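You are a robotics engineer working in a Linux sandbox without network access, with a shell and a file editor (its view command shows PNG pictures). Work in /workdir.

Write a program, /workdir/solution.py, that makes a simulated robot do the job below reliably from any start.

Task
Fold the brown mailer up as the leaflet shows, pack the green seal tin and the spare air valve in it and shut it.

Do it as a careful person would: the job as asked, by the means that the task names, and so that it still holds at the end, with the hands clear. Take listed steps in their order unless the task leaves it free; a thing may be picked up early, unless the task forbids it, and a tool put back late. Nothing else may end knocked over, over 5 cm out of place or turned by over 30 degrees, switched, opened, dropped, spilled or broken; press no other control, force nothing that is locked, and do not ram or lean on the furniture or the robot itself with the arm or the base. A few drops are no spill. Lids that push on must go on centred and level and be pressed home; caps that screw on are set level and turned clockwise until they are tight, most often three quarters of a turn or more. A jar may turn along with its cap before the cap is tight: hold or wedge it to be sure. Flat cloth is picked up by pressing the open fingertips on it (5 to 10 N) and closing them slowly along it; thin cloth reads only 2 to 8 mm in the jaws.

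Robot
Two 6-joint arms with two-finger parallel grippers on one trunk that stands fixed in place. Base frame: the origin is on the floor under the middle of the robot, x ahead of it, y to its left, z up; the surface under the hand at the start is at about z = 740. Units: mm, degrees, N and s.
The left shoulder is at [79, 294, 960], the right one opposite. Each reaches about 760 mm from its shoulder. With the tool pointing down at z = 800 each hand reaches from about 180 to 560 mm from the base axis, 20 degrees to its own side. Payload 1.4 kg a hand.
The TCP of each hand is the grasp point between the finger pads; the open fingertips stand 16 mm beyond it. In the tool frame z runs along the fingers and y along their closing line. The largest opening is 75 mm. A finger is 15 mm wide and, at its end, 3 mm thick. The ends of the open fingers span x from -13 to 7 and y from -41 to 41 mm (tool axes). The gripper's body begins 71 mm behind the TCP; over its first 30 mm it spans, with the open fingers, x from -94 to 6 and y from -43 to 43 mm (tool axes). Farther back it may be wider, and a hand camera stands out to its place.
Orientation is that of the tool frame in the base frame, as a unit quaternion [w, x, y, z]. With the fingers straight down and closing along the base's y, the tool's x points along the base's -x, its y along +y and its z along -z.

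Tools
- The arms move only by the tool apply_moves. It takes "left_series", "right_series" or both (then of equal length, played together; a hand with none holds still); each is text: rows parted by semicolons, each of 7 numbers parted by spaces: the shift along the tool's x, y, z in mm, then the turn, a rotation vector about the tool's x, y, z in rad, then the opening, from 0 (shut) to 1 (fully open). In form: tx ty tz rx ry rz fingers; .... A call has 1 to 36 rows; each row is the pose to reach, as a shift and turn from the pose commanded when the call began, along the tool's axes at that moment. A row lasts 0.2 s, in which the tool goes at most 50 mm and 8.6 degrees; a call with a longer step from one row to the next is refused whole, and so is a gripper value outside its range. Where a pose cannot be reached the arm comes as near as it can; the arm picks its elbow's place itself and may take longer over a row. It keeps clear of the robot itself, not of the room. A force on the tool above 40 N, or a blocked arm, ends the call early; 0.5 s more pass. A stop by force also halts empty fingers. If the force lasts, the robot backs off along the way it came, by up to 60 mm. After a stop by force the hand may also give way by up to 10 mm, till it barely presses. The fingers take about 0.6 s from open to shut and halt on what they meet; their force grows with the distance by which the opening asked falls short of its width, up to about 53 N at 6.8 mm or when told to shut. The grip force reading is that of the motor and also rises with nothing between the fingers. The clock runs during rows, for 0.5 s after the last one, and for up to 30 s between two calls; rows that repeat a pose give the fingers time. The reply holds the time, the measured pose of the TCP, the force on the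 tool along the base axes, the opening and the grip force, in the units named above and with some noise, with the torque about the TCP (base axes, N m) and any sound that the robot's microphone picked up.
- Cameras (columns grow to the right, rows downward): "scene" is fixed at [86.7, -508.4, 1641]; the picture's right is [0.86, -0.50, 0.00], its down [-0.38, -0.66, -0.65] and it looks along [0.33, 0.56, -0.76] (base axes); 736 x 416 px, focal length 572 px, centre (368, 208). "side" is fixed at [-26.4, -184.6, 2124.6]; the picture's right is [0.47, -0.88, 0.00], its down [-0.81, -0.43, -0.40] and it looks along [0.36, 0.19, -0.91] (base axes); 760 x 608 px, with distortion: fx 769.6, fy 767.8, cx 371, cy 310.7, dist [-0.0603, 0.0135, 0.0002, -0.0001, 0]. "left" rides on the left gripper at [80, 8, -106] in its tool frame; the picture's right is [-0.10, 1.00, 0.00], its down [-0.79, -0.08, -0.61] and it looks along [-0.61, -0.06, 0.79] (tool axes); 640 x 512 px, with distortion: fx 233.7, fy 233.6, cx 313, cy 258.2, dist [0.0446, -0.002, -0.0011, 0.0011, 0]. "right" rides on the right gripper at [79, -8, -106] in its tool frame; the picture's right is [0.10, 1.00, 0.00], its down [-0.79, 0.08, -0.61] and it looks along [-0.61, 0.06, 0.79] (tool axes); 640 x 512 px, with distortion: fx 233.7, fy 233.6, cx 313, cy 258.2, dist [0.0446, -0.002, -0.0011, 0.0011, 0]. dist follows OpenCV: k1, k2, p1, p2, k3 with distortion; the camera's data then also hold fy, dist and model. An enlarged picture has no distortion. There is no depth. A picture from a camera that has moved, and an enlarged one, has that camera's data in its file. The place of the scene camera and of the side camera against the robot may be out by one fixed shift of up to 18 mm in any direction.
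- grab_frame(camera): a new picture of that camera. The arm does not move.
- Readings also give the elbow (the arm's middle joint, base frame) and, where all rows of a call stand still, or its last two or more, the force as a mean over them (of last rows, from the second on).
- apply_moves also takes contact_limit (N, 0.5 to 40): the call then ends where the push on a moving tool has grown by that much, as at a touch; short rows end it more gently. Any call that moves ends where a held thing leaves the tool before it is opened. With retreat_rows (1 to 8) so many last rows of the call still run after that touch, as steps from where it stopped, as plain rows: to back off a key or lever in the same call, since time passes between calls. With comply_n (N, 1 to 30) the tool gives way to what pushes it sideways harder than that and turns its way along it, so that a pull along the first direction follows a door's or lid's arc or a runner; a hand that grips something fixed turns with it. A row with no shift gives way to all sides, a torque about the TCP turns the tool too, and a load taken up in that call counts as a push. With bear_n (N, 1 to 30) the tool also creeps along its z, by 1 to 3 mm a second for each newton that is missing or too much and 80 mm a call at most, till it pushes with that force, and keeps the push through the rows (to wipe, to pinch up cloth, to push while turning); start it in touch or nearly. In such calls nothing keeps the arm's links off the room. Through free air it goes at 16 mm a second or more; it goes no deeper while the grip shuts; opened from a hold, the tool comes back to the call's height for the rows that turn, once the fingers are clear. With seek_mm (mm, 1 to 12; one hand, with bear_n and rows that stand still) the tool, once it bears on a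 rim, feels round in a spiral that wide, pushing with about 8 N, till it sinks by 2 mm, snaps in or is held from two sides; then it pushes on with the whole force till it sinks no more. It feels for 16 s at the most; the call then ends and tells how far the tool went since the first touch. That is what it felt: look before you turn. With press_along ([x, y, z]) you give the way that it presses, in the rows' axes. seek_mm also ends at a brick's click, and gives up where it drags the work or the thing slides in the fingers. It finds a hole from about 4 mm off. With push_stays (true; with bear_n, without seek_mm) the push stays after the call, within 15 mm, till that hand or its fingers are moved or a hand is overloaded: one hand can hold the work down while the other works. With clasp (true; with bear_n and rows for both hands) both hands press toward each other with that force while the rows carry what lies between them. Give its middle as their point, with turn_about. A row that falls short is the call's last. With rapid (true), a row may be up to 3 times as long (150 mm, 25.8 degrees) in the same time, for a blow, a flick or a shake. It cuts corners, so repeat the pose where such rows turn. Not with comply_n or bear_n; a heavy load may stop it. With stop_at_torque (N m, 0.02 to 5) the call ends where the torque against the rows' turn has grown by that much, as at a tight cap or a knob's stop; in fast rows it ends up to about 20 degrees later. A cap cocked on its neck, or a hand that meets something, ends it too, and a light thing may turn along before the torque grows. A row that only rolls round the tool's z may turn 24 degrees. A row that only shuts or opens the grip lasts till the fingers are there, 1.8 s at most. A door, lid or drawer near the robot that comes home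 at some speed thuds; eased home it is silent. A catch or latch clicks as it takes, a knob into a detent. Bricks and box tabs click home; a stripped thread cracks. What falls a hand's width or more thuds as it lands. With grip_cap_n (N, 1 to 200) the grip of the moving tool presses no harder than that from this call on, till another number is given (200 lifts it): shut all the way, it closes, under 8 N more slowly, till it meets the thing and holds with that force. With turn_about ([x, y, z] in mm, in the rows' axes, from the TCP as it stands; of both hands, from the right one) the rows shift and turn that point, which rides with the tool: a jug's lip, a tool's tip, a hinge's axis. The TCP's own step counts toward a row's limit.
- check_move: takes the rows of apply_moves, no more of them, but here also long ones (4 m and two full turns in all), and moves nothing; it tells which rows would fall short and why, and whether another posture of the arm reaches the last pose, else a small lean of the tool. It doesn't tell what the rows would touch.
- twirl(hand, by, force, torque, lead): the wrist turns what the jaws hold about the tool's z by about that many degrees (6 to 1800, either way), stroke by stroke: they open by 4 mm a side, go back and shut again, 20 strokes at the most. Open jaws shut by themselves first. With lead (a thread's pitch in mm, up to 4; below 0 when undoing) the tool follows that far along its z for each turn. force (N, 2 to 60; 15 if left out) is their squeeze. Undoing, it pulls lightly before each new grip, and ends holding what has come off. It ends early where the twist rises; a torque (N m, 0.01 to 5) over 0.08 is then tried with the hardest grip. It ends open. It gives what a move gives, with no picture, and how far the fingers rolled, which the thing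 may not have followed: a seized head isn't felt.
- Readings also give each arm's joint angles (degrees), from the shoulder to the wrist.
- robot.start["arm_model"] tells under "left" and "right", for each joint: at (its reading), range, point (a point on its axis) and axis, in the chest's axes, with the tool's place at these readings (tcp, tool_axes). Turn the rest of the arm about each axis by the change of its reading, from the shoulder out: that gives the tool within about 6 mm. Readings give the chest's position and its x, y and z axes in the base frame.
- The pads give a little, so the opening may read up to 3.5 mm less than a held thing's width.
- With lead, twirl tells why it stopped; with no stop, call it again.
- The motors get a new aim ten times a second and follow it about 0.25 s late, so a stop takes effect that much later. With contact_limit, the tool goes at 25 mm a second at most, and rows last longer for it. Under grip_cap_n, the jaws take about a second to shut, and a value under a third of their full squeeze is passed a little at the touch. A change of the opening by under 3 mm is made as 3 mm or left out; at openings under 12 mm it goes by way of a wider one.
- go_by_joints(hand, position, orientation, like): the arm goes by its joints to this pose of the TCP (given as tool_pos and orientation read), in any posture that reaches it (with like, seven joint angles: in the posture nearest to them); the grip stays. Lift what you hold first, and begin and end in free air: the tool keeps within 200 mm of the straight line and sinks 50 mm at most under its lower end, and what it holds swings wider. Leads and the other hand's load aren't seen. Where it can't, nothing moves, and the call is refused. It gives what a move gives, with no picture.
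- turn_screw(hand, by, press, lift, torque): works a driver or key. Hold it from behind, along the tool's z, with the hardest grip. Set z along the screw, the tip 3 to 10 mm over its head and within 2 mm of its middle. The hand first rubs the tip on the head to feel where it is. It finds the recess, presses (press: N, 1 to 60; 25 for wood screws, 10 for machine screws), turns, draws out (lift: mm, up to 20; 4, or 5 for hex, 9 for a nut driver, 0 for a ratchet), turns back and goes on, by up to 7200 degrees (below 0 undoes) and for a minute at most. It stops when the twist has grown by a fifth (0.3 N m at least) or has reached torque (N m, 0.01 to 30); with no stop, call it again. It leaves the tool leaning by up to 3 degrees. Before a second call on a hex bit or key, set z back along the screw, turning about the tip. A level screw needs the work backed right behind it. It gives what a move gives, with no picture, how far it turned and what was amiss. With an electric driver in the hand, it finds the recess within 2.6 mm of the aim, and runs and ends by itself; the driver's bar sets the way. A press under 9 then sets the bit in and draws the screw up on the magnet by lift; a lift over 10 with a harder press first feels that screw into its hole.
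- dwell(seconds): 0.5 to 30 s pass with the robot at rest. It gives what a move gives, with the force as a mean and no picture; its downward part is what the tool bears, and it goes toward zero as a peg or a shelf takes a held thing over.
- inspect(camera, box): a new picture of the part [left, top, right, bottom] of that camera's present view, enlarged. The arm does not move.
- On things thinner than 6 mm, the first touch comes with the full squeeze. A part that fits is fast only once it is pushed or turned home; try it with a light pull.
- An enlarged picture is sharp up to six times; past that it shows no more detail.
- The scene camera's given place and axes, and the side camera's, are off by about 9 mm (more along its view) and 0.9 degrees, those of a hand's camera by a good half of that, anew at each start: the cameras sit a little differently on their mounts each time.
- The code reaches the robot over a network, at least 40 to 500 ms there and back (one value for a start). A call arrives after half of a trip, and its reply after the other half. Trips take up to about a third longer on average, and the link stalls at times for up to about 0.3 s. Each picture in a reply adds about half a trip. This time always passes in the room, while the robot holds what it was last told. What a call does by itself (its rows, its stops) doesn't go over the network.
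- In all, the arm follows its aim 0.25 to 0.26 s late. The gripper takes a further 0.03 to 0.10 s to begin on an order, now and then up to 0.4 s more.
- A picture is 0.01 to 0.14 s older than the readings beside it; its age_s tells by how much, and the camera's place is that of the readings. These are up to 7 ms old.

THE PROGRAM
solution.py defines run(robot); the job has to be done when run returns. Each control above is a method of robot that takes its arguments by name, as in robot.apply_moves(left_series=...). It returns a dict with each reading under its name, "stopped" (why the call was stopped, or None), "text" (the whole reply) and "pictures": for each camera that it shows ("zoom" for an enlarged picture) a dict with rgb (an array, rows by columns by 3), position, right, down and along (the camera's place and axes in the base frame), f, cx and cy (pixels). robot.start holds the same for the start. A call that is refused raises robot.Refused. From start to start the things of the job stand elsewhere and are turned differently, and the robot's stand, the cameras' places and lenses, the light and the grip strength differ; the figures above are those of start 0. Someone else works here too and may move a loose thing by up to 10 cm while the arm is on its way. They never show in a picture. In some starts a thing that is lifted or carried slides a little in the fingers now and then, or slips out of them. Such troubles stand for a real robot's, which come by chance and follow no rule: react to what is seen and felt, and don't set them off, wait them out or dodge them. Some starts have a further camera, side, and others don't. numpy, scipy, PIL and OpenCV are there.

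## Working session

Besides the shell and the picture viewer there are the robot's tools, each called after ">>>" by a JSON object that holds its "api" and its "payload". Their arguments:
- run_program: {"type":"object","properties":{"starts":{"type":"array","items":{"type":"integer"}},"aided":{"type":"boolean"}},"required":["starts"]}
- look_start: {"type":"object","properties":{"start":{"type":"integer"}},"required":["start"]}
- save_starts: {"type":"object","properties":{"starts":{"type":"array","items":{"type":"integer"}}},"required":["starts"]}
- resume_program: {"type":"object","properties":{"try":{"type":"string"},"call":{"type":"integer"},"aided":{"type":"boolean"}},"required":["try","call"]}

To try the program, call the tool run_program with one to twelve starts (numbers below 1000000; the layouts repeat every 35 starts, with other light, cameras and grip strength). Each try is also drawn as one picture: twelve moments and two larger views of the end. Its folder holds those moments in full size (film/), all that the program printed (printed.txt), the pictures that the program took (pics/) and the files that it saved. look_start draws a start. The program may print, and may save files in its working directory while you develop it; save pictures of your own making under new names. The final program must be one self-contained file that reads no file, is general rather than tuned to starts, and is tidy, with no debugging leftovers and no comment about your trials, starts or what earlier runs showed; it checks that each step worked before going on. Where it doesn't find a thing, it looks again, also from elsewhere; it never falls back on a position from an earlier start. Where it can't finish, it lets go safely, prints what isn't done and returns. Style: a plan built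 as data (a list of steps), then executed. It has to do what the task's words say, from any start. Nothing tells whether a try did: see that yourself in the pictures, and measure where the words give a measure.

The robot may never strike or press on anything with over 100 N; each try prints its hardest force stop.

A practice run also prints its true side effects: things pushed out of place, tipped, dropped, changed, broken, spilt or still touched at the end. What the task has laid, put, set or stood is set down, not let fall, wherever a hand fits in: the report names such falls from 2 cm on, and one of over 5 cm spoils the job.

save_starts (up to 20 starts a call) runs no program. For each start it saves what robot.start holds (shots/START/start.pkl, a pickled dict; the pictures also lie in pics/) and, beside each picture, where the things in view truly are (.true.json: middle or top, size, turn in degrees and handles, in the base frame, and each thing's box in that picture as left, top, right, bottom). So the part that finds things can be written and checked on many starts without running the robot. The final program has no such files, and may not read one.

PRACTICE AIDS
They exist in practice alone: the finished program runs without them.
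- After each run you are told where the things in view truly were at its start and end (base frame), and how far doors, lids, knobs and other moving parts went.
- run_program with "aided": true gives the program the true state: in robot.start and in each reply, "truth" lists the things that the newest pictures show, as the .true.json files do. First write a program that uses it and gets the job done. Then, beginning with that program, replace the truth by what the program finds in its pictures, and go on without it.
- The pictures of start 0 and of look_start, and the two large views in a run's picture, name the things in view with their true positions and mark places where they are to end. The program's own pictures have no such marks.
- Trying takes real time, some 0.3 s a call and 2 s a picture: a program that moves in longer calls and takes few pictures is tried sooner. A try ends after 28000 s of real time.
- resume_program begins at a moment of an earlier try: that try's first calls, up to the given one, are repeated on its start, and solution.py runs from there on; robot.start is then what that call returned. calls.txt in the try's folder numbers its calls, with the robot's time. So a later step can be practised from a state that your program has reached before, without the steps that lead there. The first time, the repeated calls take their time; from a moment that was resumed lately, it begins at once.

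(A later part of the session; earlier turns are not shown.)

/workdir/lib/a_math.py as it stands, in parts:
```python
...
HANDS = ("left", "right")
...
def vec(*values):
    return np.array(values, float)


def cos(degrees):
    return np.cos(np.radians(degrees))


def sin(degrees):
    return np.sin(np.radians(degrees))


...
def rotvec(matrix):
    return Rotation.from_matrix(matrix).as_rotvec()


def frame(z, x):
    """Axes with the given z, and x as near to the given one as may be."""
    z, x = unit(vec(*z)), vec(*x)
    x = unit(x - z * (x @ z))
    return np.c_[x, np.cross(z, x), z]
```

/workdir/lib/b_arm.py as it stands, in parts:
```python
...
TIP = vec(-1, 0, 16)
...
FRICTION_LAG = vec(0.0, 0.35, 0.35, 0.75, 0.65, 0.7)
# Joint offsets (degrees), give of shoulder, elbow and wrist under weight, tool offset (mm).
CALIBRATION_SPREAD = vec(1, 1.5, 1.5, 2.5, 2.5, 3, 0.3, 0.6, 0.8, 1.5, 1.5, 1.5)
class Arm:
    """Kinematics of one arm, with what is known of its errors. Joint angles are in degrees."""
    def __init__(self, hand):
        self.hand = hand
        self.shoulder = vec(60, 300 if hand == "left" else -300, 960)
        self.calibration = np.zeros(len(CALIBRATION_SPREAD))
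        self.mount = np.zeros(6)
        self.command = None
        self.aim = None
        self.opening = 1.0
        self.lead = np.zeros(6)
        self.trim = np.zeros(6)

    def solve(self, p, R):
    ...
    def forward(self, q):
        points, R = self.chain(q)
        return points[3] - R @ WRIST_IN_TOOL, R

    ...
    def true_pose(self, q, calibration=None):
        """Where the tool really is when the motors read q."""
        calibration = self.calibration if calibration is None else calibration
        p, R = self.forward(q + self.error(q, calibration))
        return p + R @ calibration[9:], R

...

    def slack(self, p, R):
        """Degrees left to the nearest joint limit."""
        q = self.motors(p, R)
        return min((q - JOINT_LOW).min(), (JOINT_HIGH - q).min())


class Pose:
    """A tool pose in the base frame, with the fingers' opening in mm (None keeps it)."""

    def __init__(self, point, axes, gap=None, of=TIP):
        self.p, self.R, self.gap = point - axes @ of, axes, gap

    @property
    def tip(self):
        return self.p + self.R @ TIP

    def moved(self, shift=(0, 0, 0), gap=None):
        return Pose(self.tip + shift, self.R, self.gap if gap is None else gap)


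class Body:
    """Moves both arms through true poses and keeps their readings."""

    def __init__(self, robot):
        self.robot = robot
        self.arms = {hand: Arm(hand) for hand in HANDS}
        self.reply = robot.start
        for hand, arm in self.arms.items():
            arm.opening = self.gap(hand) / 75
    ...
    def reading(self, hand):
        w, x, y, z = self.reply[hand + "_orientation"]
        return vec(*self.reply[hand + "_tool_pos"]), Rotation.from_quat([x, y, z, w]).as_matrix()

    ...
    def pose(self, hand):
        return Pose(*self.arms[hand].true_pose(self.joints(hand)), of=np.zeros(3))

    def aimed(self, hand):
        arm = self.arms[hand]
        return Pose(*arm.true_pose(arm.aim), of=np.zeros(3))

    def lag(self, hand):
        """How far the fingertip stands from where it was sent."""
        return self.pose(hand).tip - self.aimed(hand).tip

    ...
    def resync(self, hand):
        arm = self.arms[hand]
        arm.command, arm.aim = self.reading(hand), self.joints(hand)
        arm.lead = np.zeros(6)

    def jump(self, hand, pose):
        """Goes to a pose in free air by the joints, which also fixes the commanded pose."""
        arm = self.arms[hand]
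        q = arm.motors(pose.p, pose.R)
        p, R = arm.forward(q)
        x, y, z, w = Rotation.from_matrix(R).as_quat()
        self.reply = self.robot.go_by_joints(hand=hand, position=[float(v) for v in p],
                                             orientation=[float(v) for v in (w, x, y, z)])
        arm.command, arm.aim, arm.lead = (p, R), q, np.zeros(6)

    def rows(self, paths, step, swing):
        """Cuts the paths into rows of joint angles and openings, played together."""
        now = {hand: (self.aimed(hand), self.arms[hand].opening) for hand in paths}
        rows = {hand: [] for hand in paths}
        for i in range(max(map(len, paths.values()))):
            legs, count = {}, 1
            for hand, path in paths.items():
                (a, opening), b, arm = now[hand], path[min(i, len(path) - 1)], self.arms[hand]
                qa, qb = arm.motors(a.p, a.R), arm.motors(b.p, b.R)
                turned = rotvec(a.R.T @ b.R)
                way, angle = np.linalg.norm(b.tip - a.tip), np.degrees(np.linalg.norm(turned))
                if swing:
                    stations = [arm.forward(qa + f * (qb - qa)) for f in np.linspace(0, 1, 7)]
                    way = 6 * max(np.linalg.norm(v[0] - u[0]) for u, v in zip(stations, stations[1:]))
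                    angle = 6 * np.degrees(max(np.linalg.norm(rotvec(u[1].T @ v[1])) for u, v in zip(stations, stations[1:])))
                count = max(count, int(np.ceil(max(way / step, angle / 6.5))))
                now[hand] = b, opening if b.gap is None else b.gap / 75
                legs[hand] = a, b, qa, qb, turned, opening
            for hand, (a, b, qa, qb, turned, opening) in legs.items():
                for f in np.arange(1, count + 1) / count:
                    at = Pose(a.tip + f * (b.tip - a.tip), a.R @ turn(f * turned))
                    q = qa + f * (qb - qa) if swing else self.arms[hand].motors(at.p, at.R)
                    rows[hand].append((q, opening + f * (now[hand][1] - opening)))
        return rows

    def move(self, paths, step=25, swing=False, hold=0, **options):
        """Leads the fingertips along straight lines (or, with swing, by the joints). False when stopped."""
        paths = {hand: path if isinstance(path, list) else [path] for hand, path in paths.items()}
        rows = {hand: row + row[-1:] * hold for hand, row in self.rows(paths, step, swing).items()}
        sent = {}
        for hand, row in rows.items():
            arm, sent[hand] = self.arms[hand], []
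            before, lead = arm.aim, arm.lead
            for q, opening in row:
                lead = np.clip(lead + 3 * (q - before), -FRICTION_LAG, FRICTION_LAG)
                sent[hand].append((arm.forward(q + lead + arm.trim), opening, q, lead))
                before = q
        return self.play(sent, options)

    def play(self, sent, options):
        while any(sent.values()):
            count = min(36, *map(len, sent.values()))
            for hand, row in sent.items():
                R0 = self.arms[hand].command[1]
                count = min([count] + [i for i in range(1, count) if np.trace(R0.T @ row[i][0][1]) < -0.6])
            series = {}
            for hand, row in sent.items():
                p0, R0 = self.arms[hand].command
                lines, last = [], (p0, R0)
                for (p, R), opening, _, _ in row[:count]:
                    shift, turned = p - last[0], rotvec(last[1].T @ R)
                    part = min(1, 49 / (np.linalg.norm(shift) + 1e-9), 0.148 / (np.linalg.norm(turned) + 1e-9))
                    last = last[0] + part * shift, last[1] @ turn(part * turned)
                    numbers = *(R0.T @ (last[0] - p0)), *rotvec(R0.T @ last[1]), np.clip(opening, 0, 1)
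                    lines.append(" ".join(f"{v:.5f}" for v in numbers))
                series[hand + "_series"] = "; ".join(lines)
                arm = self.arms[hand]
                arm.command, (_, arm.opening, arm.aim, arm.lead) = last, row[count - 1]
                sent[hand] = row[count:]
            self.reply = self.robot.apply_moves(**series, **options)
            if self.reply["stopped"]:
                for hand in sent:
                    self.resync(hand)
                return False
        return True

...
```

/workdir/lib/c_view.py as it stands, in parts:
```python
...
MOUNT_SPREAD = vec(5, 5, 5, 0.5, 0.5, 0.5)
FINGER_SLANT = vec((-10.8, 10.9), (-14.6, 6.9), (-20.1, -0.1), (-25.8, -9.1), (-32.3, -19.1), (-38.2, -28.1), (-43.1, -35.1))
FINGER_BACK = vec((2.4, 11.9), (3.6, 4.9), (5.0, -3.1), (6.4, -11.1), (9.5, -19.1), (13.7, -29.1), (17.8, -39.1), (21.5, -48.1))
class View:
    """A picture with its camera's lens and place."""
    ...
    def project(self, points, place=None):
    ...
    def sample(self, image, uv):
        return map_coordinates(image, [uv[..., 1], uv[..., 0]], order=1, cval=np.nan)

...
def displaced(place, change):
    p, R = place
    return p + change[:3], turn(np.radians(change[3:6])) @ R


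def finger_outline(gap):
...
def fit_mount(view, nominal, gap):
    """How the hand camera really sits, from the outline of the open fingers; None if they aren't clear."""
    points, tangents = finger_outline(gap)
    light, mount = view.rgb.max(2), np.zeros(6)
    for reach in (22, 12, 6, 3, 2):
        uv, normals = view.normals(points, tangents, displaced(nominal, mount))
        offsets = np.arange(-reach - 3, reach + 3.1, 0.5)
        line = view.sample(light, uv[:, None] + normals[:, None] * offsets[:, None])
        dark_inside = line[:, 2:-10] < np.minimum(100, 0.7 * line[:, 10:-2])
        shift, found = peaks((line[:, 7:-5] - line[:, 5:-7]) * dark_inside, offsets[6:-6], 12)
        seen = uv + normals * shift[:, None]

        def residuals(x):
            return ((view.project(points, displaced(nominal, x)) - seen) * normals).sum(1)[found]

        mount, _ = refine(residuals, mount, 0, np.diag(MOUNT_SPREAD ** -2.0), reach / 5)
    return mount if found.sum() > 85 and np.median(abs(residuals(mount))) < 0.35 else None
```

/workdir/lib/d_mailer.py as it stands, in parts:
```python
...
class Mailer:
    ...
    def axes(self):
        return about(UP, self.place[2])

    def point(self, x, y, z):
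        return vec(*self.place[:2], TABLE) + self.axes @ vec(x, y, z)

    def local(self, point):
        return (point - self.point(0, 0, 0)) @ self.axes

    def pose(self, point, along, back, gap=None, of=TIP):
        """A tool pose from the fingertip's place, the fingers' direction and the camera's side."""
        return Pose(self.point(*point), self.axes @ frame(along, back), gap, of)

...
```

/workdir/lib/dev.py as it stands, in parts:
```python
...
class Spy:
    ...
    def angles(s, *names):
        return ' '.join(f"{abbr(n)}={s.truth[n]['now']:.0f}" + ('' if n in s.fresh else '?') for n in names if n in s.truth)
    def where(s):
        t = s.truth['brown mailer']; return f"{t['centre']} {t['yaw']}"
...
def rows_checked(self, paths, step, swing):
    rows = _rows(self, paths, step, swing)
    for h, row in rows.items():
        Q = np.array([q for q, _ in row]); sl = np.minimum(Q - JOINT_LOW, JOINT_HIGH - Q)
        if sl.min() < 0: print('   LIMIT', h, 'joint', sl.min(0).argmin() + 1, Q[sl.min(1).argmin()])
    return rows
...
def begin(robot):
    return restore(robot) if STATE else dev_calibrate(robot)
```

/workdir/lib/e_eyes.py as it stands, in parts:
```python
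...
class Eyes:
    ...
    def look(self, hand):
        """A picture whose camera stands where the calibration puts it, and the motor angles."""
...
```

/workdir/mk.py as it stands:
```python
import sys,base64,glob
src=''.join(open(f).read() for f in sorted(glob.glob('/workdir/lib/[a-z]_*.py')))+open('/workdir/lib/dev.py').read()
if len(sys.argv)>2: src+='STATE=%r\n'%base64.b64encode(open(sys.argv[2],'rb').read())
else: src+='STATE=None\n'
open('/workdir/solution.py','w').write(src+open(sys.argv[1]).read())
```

```bash
cd /workdir; cat > src/x3.py <<'E'
def run(robot):
    spy, body, eyes, m = begin(robot)
    t0=spy.truth.get('brown mailer')
    def follow():
        eyes.look('right'); t=spy.truth['brown mailer']; m.place=vec(*t['centre'][:2],t['yaw'])+vec(-1.2,3.2,0)
    hold=lambda z: m.pose((0,30,z),(sin(15),0,-cos(15)),(0,-1,0),0)
    def tip(y,z,t,gap):
        R=m.axes@frame((0,sin(t),-cos(t)),(1,0,0)); s=-np.sign(R[:,1]@m.axes[:,1])
        return Pose(m.point(55,y,z),R,gap,of=vec(-1,s*gap/2,16))
    body.move({'left':hold(60)},step=40,swing=True); body.move({'left':[hold(12),hold(-12)]},step=10)
    body.move({'right':tip(-128,40,0,0)},step=40,swing=True); follow()
    for t,gap,pre in ((0,0,24),(10,40,24),(20,40,24),(15,0,24)):
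        body.move({'right':[tip(-122,40,t,gap),tip(-122,8,t,gap)]},step=20); body.move({'right':tip(-122,-2,t,gap)},step=4)
        out=[]
        def lg(): out.append(m.axes.T@body.lag('right'))
        lg(); body.move({'right':tip(-112.8+pre-(3 if gap==0 else 0),-1,t,gap)},step=6); lg()
        for z in (3,7,12,20):
            body.move({'right':tip(-112.8+pre-(3 if gap==0 else 0),z,t,gap)},step=1); lg()
        eyes.look('right'); print(t,gap,*out,spy.angles('front'),spy.where())
        body.move({'right':[tip(-125,30,t,gap)]},step=15); follow()
E
python3 mk.py src/x3.py runs/021_start5/ck_cal.pkl
```

```text
(no output)
```

>>> {"api": "resume_program", "payload": {"try": "021_start5", "call": 32, "aided": true}}

```text
start 5: the program ran to its end; ended at 136 s after 44 calls; force stops 3, the hardest at 45 N; side effects: parcel is still touched; picture: runs/022_start5/film.png
truly, at the start (base frame, mm): brown mailer middle [429.0, -55.0, 741.0], turned -80.0 degrees; green seal tin middle [387.0, 261.0, 748.0], turned 145.0 degrees; brown mailer inside top [433.0, -54.0, 743.0], turned -80.0 degrees; spare air valve middle [538.0, -284.0, 749.0], turned 16.0 degrees; brown mailer left front ear middle [330.0, 41.0, 741.0], turned to -0.0 degrees (shut 90.0, open 0.0); brown mailer left wall top middle [401.0, 100.0, 741.0], turned to -0.0 degrees (shut 90.0, open 0.0); brown mailer left outer wall middle [407.0, 67.0, 741.0], turned to -0.0 degrees (shut 90.0, open 0.0); brown mailer left inner wall middle [395.0, 133.0, 741.0], turned to -0.0 degrees (shut 90.0, open 0.0); brown mailer front wall middle [348.0, -69.0, 741.0], turned to 0.0 degrees (shut 90.0, open 0.0); brown mailer left back ear middle [488.0, 70.0, 741.0], turned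 to 0.0 degrees (shut 90.0, open 0.0); brown mailer back wall middle [510.0, -41.0, 741.0], turned to -0.0 degrees (shut 90.0, open 0.0); brown mailer right front ear middle [369.0, -180.0, 741.0], turned to -0.0 degrees (shut 90.0, open 0.0); brown mailer right outer wall middle [451.0, -177.0, 741.0], turned to -0.0 degrees (shut 90.0, open 0.0); brown mailer left lid wing middle [570.0, 76.0, 741.0], turned to 0.0 degrees (shut 90.0, open 0.0); brown mailer right inner wall middle [463.0, -243.0, 741.0], turned to -0.0 degrees (shut 90.0, open 0.0); brown mailer right wall top middle [457.0, -210.0, 741.0], turned to -0.0 degrees (shut 90.0, open 0.0)
truly, at the end (base frame, mm): brown mailer middle [442.0, -56.0, 742.0], turned -76.0 degrees; green seal tin middle [387.0, 261.0, 748.0], turned 145.0 degrees; brown mailer inside top [445.0, -55.0, 743.0], turned -76.0 degrees; spare air valve middle [538.0, -284.0, 749.0], turned 16.0 degrees; brown mailer back wall middle [521.0, -36.0, 742.0], turned to 0.0 degrees (shut 90.0, open 0.0); brown mailer front wall middle [362.0, -75.0, 742.0], turned to -0.0 degrees (shut 90.0, open 0.0); brown mailer right front ear middle [390.0, -184.0, 742.0], turned to 0.0 degrees (shut 90.0, open 0.0); brown mailer left outer wall middle [412.0, 65.0, 742.0], turned to 0.0 degrees (shut 90.0, open 0.0); brown mailer left back ear middle [493.0, 73.0, 742.0], turned to 0.0 degrees (shut 90.0, open 0.0); brown mailer right outer wall middle [471.0, -176.0, 742.0], turned to 0.0 degrees (shut 90.0, open 0.0); brown mailer right back ear middle [547.0, -146.0, 742.0], turned to 0.0 degrees (shut 90.0, open 0.0); brown mailer lid middle [599.0, -17.0, 741.0], turned to -0.0 degrees (shut 90.0, open 0.0); brown mailer left front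 ear middle [337.0, 34.0, 742.0], turned to 0.0 degrees (shut 90.0, open 0.0); brown mailer left wall top middle [404.0, 98.0, 742.0], turned to -0.0 degrees (shut 90.0, open 0.0); brown mailer right wall top middle [479.0, -209.0, 742.0], turned to -0.0 degrees (shut 90.0, open 0.0); brown mailer left lid wing middle [575.0, 84.0, 742.0], turned to 0.0 degrees (shut 90.0, open 0.0)
truly, parts that move: brown mailer left front ear turns from 90 (shut) to 0 (open) degrees: -0 at the start, -0 to -0 on the way, 0 at the end; brown mailer left wall top turns from 90 (shut) to 0 (open) degrees: -0 at the start, -0 to -0 on the way, -0 at the end; brown mailer left outer wall turns from 90 (shut) to 0 (open) degrees: -0 at the start, -0 to -0 on the way, 0 at the end; brown mailer left inner wall turns from 90 (shut) to 0 (open) degrees: -0 at the start, -0 to -0 on the way, -0 at the end; brown mailer front wall turns from 90 (shut) to 0 (open) degrees: 0 at the start, -0.2 to 7.8 on the way, -0 at the end; brown mailer left back ear turns from 90 (shut) to 0 (open) degrees: 0 at the start, 0 to 0 on the way, 0 at the end; brown mailer back wall turns from 90 (shut) to 0 (open) degrees: -0 at the start, -0 to 0.1 on the way, 0 at the end; brown mailer right front ear turns from 90 (shut) to 0 (open) degrees: -0 at the start, -0 to -0 on the way, 0 at the end
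0 0 [ 0.2 -2.9  3.8] [  1.2 -30.    3.7] [  1.8 -20.3   1.2] [  1.4 -19.7  -0. ] [  1.1 -19.4   0.6] [-2.7 -2.9  0.2] front=-0 [429.0, -56.0, 741.0] -80.0
10 40 [ 4.8 -1.1  4.5] [  5.8 -30.2   1.5] [  3.1 -20.5  -0.4] [  3.  -20.1  -3.1] [  2.8 -20.2  -4.7] [-1.9 -4.2  0. ] front=-0 [429.0, -56.0, 741.0] -80.0
   STOP 59 stopped in row 6 (right hand): the force on the tool passed its limit at 45 N (the readings are from after the
   STOP 60 stopped in row 32 (right hand): the force on the tool passed its limit at 42 N (the readings are from after th
20 40 [ 4.1 -3.5  3.2] [0. 0. 0.] [0. 0. 0.] [  4.9 -31.5  -6.8] [  4.4 -10.4  -4.1] [ 2.4  1.4 -2.9] front=-0 [434.0, -57.0, 742.0] -78.0
   STOP 69 stopped in row 4 (right hand): the force on the tool passed its limit at 45 N (the readings are from after the
15 0 [ 9.5 -7.2  1.2] [0. 0. 0.] [ 10.4 -32.9  -2.5] [  9.1 -31.6  -3.2] [  8.8 -31.1  -7.3] [-2.4 -2.4 -4. ] front=-0 [442.0, -56.0, 742.0] -76.0
```

```bash
cd /workdir; cat > src/x3.py <<'E'
def run(robot):
    spy, body, eyes, m = begin(robot)
    def follow():
        eyes.look('right'); t=spy.truth['brown mailer']; m.place=vec(*t['centre'][:2],t['yaw'])+vec(-1.2,3.2,0)
    hold=lambda z: m.pose((0,30,z),(sin(15),0,-cos(15)),(0,-1,0),0)
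    def tip(y,z,t,gap):
        R=m.axes@frame((0,sin(t),-cos(t)),(1,0,0)); s=-np.sign(R[:,1]@m.axes[:,1])
        return Pose(m.point(55,y,z),R,gap,of=vec(-1,s*gap/2,16))
    def st(tag):
        eyes.look('right'); a=spy.truth['front']['now']; p=m.local(body.pose('right').tip)
        print(f'  {tag} t={spy.clock:.1f}',p,'edge z %.1f'%(61.3*sin(a)),'F',m.axes.T@vec(*body.reply['right_wrist_force']))
    body.move({'left':hold(60)},step=40,swing=True); body.move({'left':[hold(12),hold(-16)]},step=10)
    body.move({'right':tip(-128,40,0,0)},step=40,swing=True); follow()
    for t,gap,pre,zs in ((0,0,24,(3,5,7,7,7,9,11,13,15)),(0,0,45,(3,7,7,11,15,20)),(0,0,30,(3,25))):
        print(t,gap,pre,spy.where())
        body.move({'right':[tip(-122,40,t,gap),tip(-122,8,t,gap)]},step=20); body.move({'right':tip(-122,1,t,gap)},step=4); st('down')
        y=-112.8+pre-(3 if gap==0 else 0)
        body.move({'right':tip(y,1.5,t,gap)},step=6); st('push')
        for z in zs:
            body.move({'right':tip(y,z,t,gap)},step=11); st(z)
        body.move({'right':[tip(-125,30,t,gap)]},step=15); follow()
E
python3 mk.py src/x3.py runs/021_start5/ck_cal.pkl
```

```text
(no output)
```

>>> {"api": "resume_program", "payload": {"try": "021_start5", "call": 32, "aided": true}}

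```text
start 5: the program ran to its end; ended at 104 s after 59 calls; force stops 0; side effects: parcel is still touched; picture: runs/023_start5/film.png
truly, at the start (base frame, mm): brown mailer middle [429.0, -55.0, 741.0], turned -80.0 degrees; green seal tin middle [387.0, 261.0, 748.0], turned 145.0 degrees; brown mailer inside top [433.0, -54.0, 743.0], turned -80.0 degrees; spare air valve middle [538.0, -284.0, 749.0], turned 16.0 degrees; brown mailer left front ear middle [330.0, 41.0, 741.0], turned to -0.0 degrees (shut 90.0, open 0.0); brown mailer left wall top middle [401.0, 100.0, 741.0], turned to -0.0 degrees (shut 90.0, open 0.0); brown mailer left outer wall middle [407.0, 67.0, 741.0], turned to -0.0 degrees (shut 90.0, open 0.0); brown mailer left inner wall middle [395.0, 133.0, 741.0], turned to -0.0 degrees (shut 90.0, open 0.0); brown mailer front wall middle [348.0, -69.0, 741.0], turned to 0.0 degrees (shut 90.0, open 0.0); brown mailer left back ear middle [488.0, 70.0, 741.0], turned to 0.0 degrees (shut 90.0, open 0.0); brown mailer back wall middle [510.0, -41.0, 741.0], turned to -0.0 degrees (shut 90.0, open 0.0); brown mailer right front ear middle [369.0, -180.0, 741.0], turned to -0.0 degrees (shut 90.0, open 0.0); brown mailer right outer wall middle [451.0, -177.0, 741.0], turned to -0.0 degrees (shut 90.0, open 0.0); brown mailer left lid wing middle [570.0, 76.0, 741.0], turned to 0.0 degrees (shut 90.0, open 0.0); brown mailer right inner wall middle [463.0, -243.0, 741.0], turned to -0.0 degrees (shut 90.0, open 0.0); brown mailer right wall top middle [457.0, -210.0, 741.0], turned to -0.0 degrees (shut 90.0, open 0.0)
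truly, at the end (base frame, mm): brown mailer middle [433.0, -59.0, 741.0], turned -79.0 degrees; green seal tin middle [387.0, 261.0, 748.0], turned 145.0 degrees; brown mailer inside top [437.0, -58.0, 743.0], turned -79.0 degrees; spare air valve middle [538.0, -284.0, 749.0], turned 16.0 degrees; brown mailer back wall middle [514.0, -43.0, 742.0], turned to 0.0 degrees (shut 90.0, open 0.0); brown mailer front wall middle [353.0, -75.0, 742.0], turned to 0.0 degrees (shut 90.0, open 0.0); brown mailer right front ear middle [377.0, -185.0, 742.0], turned to 0.0 degrees (shut 90.0, open 0.0); brown mailer left back ear middle [490.0, 67.0, 742.0], turned to 0.0 degrees (shut 90.0, open 0.0); brown mailer left outer wall middle [409.0, 63.0, 742.0], turned to 0.0 degrees (shut 90.0, open 0.0); brown mailer right back ear middle [535.0, -153.0, 742.0], turned to 0.0 degrees (shut 90.0, open 0.0); brown mailer lid middle [593.0, -27.0, 742.0], turned to -0.0 degrees (shut 90.0, open 0.0); brown mailer right outer wall middle [458.0, -180.0, 742.0], turned to 0.0 degrees (shut 90.0, open 0.0); brown mailer left front ear middle [332.0, 36.0, 742.0], turned to 0.0 degrees (shut 90.0, open 0.0); brown mailer left wall top middle [402.0, 96.0, 742.0], turned to -0.0 degrees (shut 90.0, open 0.0); brown mailer left lid wing middle [572.0, 75.0, 742.0], turned to 0.0 degrees (shut 90.0, open 0.0); brown mailer right wall top middle [465.0, -214.0, 742.0], turned to -0.0 degrees (shut 90.0, open 0.0)
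truly, parts that move: brown mailer left front ear turns from 90 (shut) to 0 (open) degrees: -0 at the start, -0 to -0 on the way, 0 at the end; brown mailer left wall top turns from 90 (shut) to 0 (open) degrees: -0 at the start, -0 to -0 on the way, -0 at the end; brown mailer left outer wall turns from 90 (shut) to 0 (open) degrees: -0 at the start, -0 to 0.1 on the way, 0 at the end; brown mailer left inner wall turns from 90 (shut) to 0 (open) degrees: -0 at the start, -0 to -0 on the way, -0 at the end; brown mailer front wall turns from 90 (shut) to 0 (open) degrees: 0 at the start, 0 to 13.1 on the way, 0 at the end; brown mailer left back ear turns from 90 (shut) to 0 (open) degrees: 0 at the start, 0 to 0 on the way, 0 at the end; brown mailer back wall turns from 90 (shut) to 0 (open) degrees: -0 at the start, -0 to -0 on the way, 0 at the end; brown mailer right front ear turns from 90 (shut) to 0 (open) degrees: -0 at the start, -0 to -0 on the way, 0 at the end
0 0 24 [429.0, -55.0, 741.0] -80.0
  down t=65.5 [  55.1 -124.5    2.5] edge z -0.0 F [ 0.1 -1.8 13.4]
  push t=67.7 [  56.6 -119.3    3.1] edge z -0.0 F [  0.6 -10.7   7.9]
  3 t=68.8 [  56.7 -112.     4.6] edge z 0.6 F [-2.8  1.  -3.4]
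  5 t=70.0 [  56.6 -111.8    6.5] edge z 2.1 F [-3.6  0.4 -4.4]
  7 t=71.2 [  56.7 -111.6    7.2] edge z 2.8 F [-0.5 -4.6 -5.4]
  7 t=72.3 [  56.8 -111.5    7.3] edge z 3.0 F [-0.7 -4.  -5.5]
  7 t=73.5 [  56.9 -111.5    7.5] edge z 3.1 F [-0.5 -4.3 -5.1]
  9 t=74.6 [  56.9 -111.4    9.5] edge z 5.2 F [-1.6  0.5 -5.2]
  11 t=75.8 [  56.8 -111.2   11.6] edge z 7.0 F [-1.6 -2.6 -5.5]
  13 t=76.9 [  56.7 -110.7   12.9] edge z 8.4 F [-0.2 -4.4 -6.2]
  15 t=78.0 [  54.8 -103.9   16.1] edge z -0.0 F [-0.6  1.2 -4.1]
0 0 45 [429.0, -56.0, 741.0] -80.0
  down t=82.4 [  53.2 -126.7    2.3] edge z -0.0 F [-0.7 -3.6 16.7]
  push t=85.1 [  59.3 -108.2    3.4] edge z -0.0 F [  1.4 -12.7   5.9]
  3 t=86.3 [  60.2 -106.6    4.4] edge z 0.1 F [-1.9 -3.1 -4.5]
  7 t=87.4 [  60.1 -106.2    7.9] edge z 3.5 F [-0.6 -5.2 -4.7]
  7 t=88.6 [  60.2 -106.2    8. ] edge z 3.6 F [ 0.6 -8.1 -4.3]
  11 t=89.8 [  60.3 -105.3   11. ] edge z 6.6 F [ 0.9 -7.5 -6. ]
  15 t=90.9 [  60.3 -105.    14.7] edge z 10.3 F [ 1.7 -6.9 -7. ]
  20 t=92.0 [  59.9 -104.4   18.4] edge z 13.9 F [ 1.8 -7.6 -6.7]
0 0 30 [433.0, -58.0, 741.0] -79.0
  down t=96.5 [  52.9 -126.     2. ] edge z -0.0 F [-0.9 -3.9 18.9]
  push t=99.0 [  54.9 -115.7    3.2] edge z -0.0 F [  1.1 -11.2   7.4]
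  3 t=100.1 [  55.1 -111.2    4.6] edge z 0.6 F [ 1.6 -9.5 -0.3]
  25 t=101.7 [ 53.1 -91.3  25.7] edge z 0.0 F [-1.8  0.6 -3.2]
```

```bash
cd /workdir; cat > fingerfit2.py <<'E'
import pickle
for f in ('a_math','b_arm','c_view'): exec(open(f'/workdir/lib/{f}.py').read())
from scipy.optimize import least_squares
np.set_printoptions(precision=2,suppress=True)
for st in (2,16):
    d=pickle.load(open(f'shots/{st}/start.pkl','rb'))
    S=pickle.load(open(f'runs/018_start{st}/shots.pkl','rb'))
    for h in HANDS:
        class Rb: start=d
        b=Body(Rb); v=View(d['pictures'][h]); p,R=b.reading(h); nom=(R.T@(v.p-p),R.T@v.R); mt=fit_mount(v,nom,75); pl=displaced(nom,mt)
        pic,rd=[(s[1],s[2]) for s in S if s[0]==h][1]; vc=View(pic)
        out=[]
        for sgn in (-1,1):
          for (t,z) in FINGER_BACK[[0,2,4,6]]:
            # shift in y that puts the back edge on the closed outline
            P=np.array([[7,sgn*t,z]]); T=np.array([[0,sgn*.25,-1]])
            ys=np.arange(-5,5.01,.1); uv=vc.project(P+np.c_[0*ys,sgn*ys,0*ys],pl); l=vc.sample(vc.rgb.max(2),uv); g=l[6:]-l[:-6]; out.append(ys[3:-3][g.argmax()])
        print(st,h,rd[h+'_finger_gap'],np.array(out).reshape(2,4), np.array(out).reshape(2,4).mean(0))
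        if st==2 and h=='right':
            im=cv2.resize(pic['rgb'][200:380,230:410],None,fx=4,fy=4,interpolation=cv2.INTER_CUBIC)
            for u,w in vc.project(finger_outline(0)[0],pl): cv2.circle(im,(int((u-230+.5)*4),int((w-200+.5)*4)),1,(255,0,0),-1)
            cv2.imwrite('v/a.png',im[...,::-1])
E
python3 fingerfit2.py
```

```text
2 left 0.0 [[-0.1 -0.4 -0.5 -0.3]
 [-0.3 -0.  -0.1 -0. ]] [-0.2  -0.2  -0.3  -0.15]
2 right 0.0 [[-0.1  0.2  0.2  0.1]
 [-0.2 -0.8 -0.5 -0.3]] [-0.15 -0.3  -0.15 -0.1 ]
16 left 0.0 [[-0.5 -0.5 -0.3 -0.3]
 [ 0.1 -0.2 -0.2 -0.1]] [-0.2  -0.35 -0.25 -0.2 ]
16 right 0.0 [[-0.1 -0.2 -0.1 -0.1]
 [-0.3 -0.6 -0.7 -0.5]] [-0.2 -0.4 -0.4 -0.3]
```

View /workdir/v/a.png

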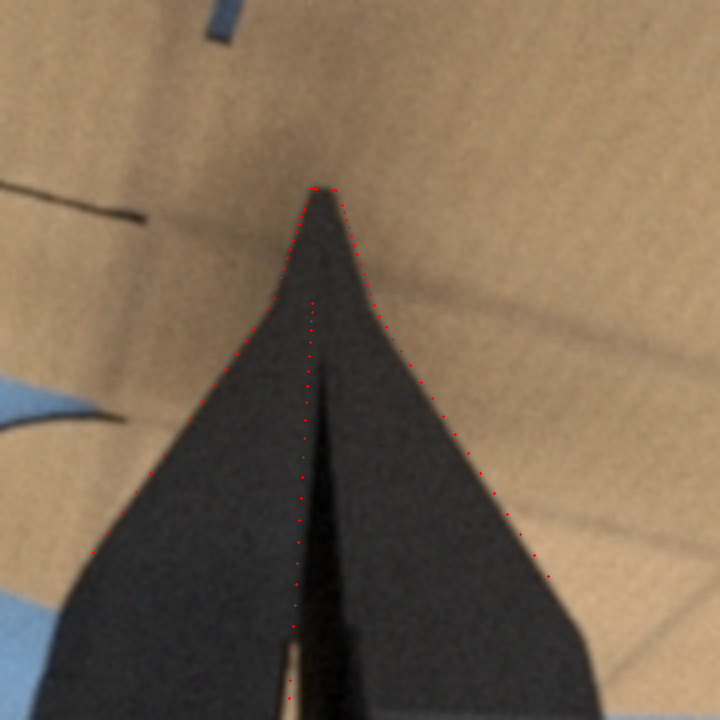

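```bash
cd /workdir; python3 - <<'E'
import pickle,glob
for f in ('a_math','b_arm'): exec(open(f'/workdir/lib/{f}.py').read())
np.set_printoptions(precision=2,suppress=True)
def jac(arm,q):
    p,R=arm.forward(q); J=[]
    for e in np.eye(6):
        p2,R2=arm.forward(q+e*.01); J.append(np.r_[(p2-p)/1000,rotvec(R2@R.T)]/np.radians(.01))
    return np.array(J).T
for run in ('018_start2','018_start16','019_start16','017_start1','013_start2'):
  try: L=pickle.load(open(f'runs/{run}/log.pkl','rb'))
  except: continue
  for h in HANDS:
    arm=Arm(h); X=[];Y=[]
    for r in L:
        if 'cmd' not in r or r['stopped']: continue
        w,x,y,z=r[h+'_orientation']; q=arm.solve(vec(*r[h+'_tool_pos']),Rotation.from_quat([x,y,z,w]).as_matrix()); qc=arm.solve(*r['cmd'][h][:2])
        if abs(q-qc).max()>8: continue
        X.append(np.radians(qc-q)); Y.append(-jac(arm,q).T@np.r_[r[h+'_wrist_force'],r[h+'_torque']])
    X=np.array(X);Y=np.array(Y)
    if len(X)<8: continue
    F=[np.polyfit(X[:,k],Y[:,k],1) for k in range(6)]
    print(run,h,len(X),'kp',np.array(F)[:,0],'off',np.array(F)[:,1],'corr',np.array([np.corrcoef(X[:,k],Y[:,k])[0,1] for k in range(6)]))
E
```

```text
018_start2 left 35 kp [   9.72  -61.69  232.69 -103.18   -0.44    3.07] off [ 0.01 -0.08  0.44 -0.04 -0.   -0.01] corr [ 0.07 -0.64  0.74 -0.7  -0.02  0.23]
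018_start2 right 35 kp [190.45 233.16 218.84 -10.17  12.93   5.42] off [-0.09 -0.29  0.74 -0.1  -0.07  0.01] corr [ 0.75  0.58  0.6  -0.11  0.83  0.46]
018_start16 left 35 kp [-17.86 -59.84 121.41 -92.06   2.93   3.01] off [ 0.01  0.1   0.72  0.15 -0.02 -0.02] corr [-0.07 -0.54  0.36 -0.62  0.12  0.24]
018_start16 right 35 kp [154.22 130.39 183.96  -1.1   11.4    6.57] off [-0.05  0.11  0.68 -0.11 -0.08  0.04] corr [ 0.5   0.4   0.72 -0.02  0.85  0.59]
019_start16 left 20 kp [126.56  71.82 173.81  53.58  -1.84  -4.84] off [-0.68  3.47  0.77  1.06  0.51  0.12] corr [ 0.29  0.13  0.38  0.86 -0.1  -0.05]
019_start16 right 8 kp [15.03 22.09 99.22 -1.06  4.48 -1.84] off [-0.18 -0.07 -0.35 -0.23  0.04  0.07] corr [ 0.45  0.64  0.62 -0.05  0.21 -0.18]
```

```bash
cd /workdir; python3 - <<'E'
s=open('lib/b_arm.py').read()
s=s.replace("""# Joint offsets""","""STIFFNESS = vec(300, 200, 200, 17, 17, 12)
# Joint offsets""")
s=s.replace("""        self.aim = None
""","""        self.aim = None
        self.push = np.zeros(3)
""")
s=s.replace("""    def slack(self""","""    def strain(self, q, push):
        \"\"\"How far the soft joints must be sent beyond q for the fingertip to push with this force.\"\"\"
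        if not push.any():
            return np.zeros(6)
        tips = np.array([p + R @ TIP for p, R in map(self.forward, [q, *(q + 0.1 * np.eye(6))])])
        torque = (tips[1:] - tips[0]) @ push / 1000 / np.radians(0.1)
        return np.degrees(torque / STIFFNESS)

    def slack(self""")
a=s.index("class Pose:"); b=s.index("class Body:")
s=s[:a]+'''class Pose:
    """A tool pose in the base frame, the fingers' opening in mm (None keeps it) and the fingertip's push in N."""

    def __init__(self, point, axes, gap=None, of=TIP, push=(0, 0, 0)):
        self.p, self.R, self.gap, self.push = point - axes @ of, axes, gap, vec(*push)

    @property
    def tip(self):
        return self.p + self.R @ TIP

    def moved(self, shift=(0, 0, 0), gap=None, push=(0, 0, 0)):
        return Pose(self.tip + shift, self.R, self.gap if gap is None else gap, push=push)


'''+s[b:]
s=s.replace("return Pose(*arm.true_pose(arm.aim), of=np.zeros(3))","return Pose(*arm.true_pose(arm.aim), of=np.zeros(3), push=arm.push)")
s=s.replace("""        arm.lead = np.zeros(6)

    def jump""","""        arm.lead, arm.push = np.zeros(6), np.zeros(3)

    def jump""")
s=s.replace("arm.command, arm.aim, arm.lead = (p, R), q, np.zeros(6)","arm.command, arm.aim, arm.lead, arm.push = (p, R), q, np.zeros(6), np.zeros(3)")
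s=s.replace("""                count = max(count, int(np.ceil(max(way / step, angle / 6.5))))
""","""                change = np.linalg.norm(b.push - a.push)
                count = max(count, int(np.ceil(max(way / step, angle / 6.5, change / (4 + step / 4)))))
""")
s=s.replace("rows[hand].append((q, opening + f * (now[hand][1] - opening)))","rows[hand].append((q, opening + f * (now[hand][1] - opening), a.push + f * (b.push - a.push)))")
s=s.replace("""            for q, opening in row:""","""            for q, opening, push in row:""")
s=s.replace("sent[hand].append((arm.forward(q + lead + arm.trim), opening, q, lead))","sent[hand].append((arm.forward(q + lead + arm.trim + arm.strain(q, push)), opening, q, lead, push))")
s=s.replace("for (p, R), opening, _, _ in row[:count]","for (p, R), opening, *_ in row[:count]")
s=s.replace("(_, arm.opening, arm.aim, arm.lead) = last","(_, arm.opening, arm.aim, arm.lead, arm.push) = last")
open('lib/b_arm.py','w').write(s)
s=open('lib/dev.py').read()
s=s.replace("for q, _ in row]","for q, *_ in row]")
open('lib/dev.py','w').write(s)
s=open('lib/d_mailer.py').read()
s=s.replace("gap=None, of=TIP):","gap=None, of=TIP, push=(0, 0, 0)):").replace("gap, of)","gap, of, self.axes @ push)")
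open('lib/d_mailer.py','w').write(s)
s=open('lib/c_view.py').read()
s=s.replace("    return mount if found","    return mount + FINGER_DEPTH if found").replace("FINGER_SLANT = ","FINGER_DEPTH = vec(1.7, 0, -2.9, 0, 0, 0)\nFINGER_SLANT = ",1)
open('lib/c_view.py','w').write(s)
E
cat > src/x2.py <<'E'
def run(robot):
    spy, body, eyes, m = begin(robot)
    def st(tag):
        eyes.look('right'); print(tag, m.local(body.pose('right').tip), spy.angles('front','right front ear','left front ear','right outer'), spy.where())
    hold=lambda z,f=0,y=38: m.pose((5,y,z),(sin(25),0,-cos(25)),(-1,-.5,0),0,push=(0,0,-f))
    tip=lambda y,z,n=0,f=0: m.pose((30,y,z),(-sin(20),0,-cos(20)),(1,0,0),0,push=(0,n,-f))
    body.move({'right':tip(-120,60),'left':hold(60)},step=40,swing=True)
    body.move({'right':[tip(-120,12),tip(-120,0,0,4)],'left':[hold(12),hold(3,25)]},step=10)
    print('touch',m.local(body.pose('right').tip),m.local(body.pose('left').tip),body.reply['right_wrist_force'],body.reply['left_wrist_force'])
    body.move({'right':[tip(-115.5,0,5,2),tip(-115.5,0,10,0)]},step=3); print('pre',m.local(body.pose('right').tip))
    arc=lambda a,n: tip(-51.5-61.3*cos(a)-2.7,61.3*sin(a),n,-2*cos(a))
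    body.move({'right':arc(4,10)},step=1.5)
    body.move({'right':[arc(15,9),arc(30,6),arc(45,4),arc(55,2.5)]},step=6); st('55')
    sw=lambda a,r=42: tip(-51.5-r*cos(a)-5*sin(a),r*sin(a)-2*cos(a),2*sin(a),-2*cos(a))
    body.move({'right':[sw(70),sw(90)]},step=8); st('90')
    for a in (110,135,160,178):
        body.move({'right':[sw(k) for k in np.linspace(90,a,5)]},step=10); st(f'a{a}')
        body.move({'right':[sw(k,46) for k in np.linspace(a,70,5)]+[tip(-105,40)]},step=15); st('   rel')
E
python3 mk.py src/x2.py
```

```text
(no output)
```

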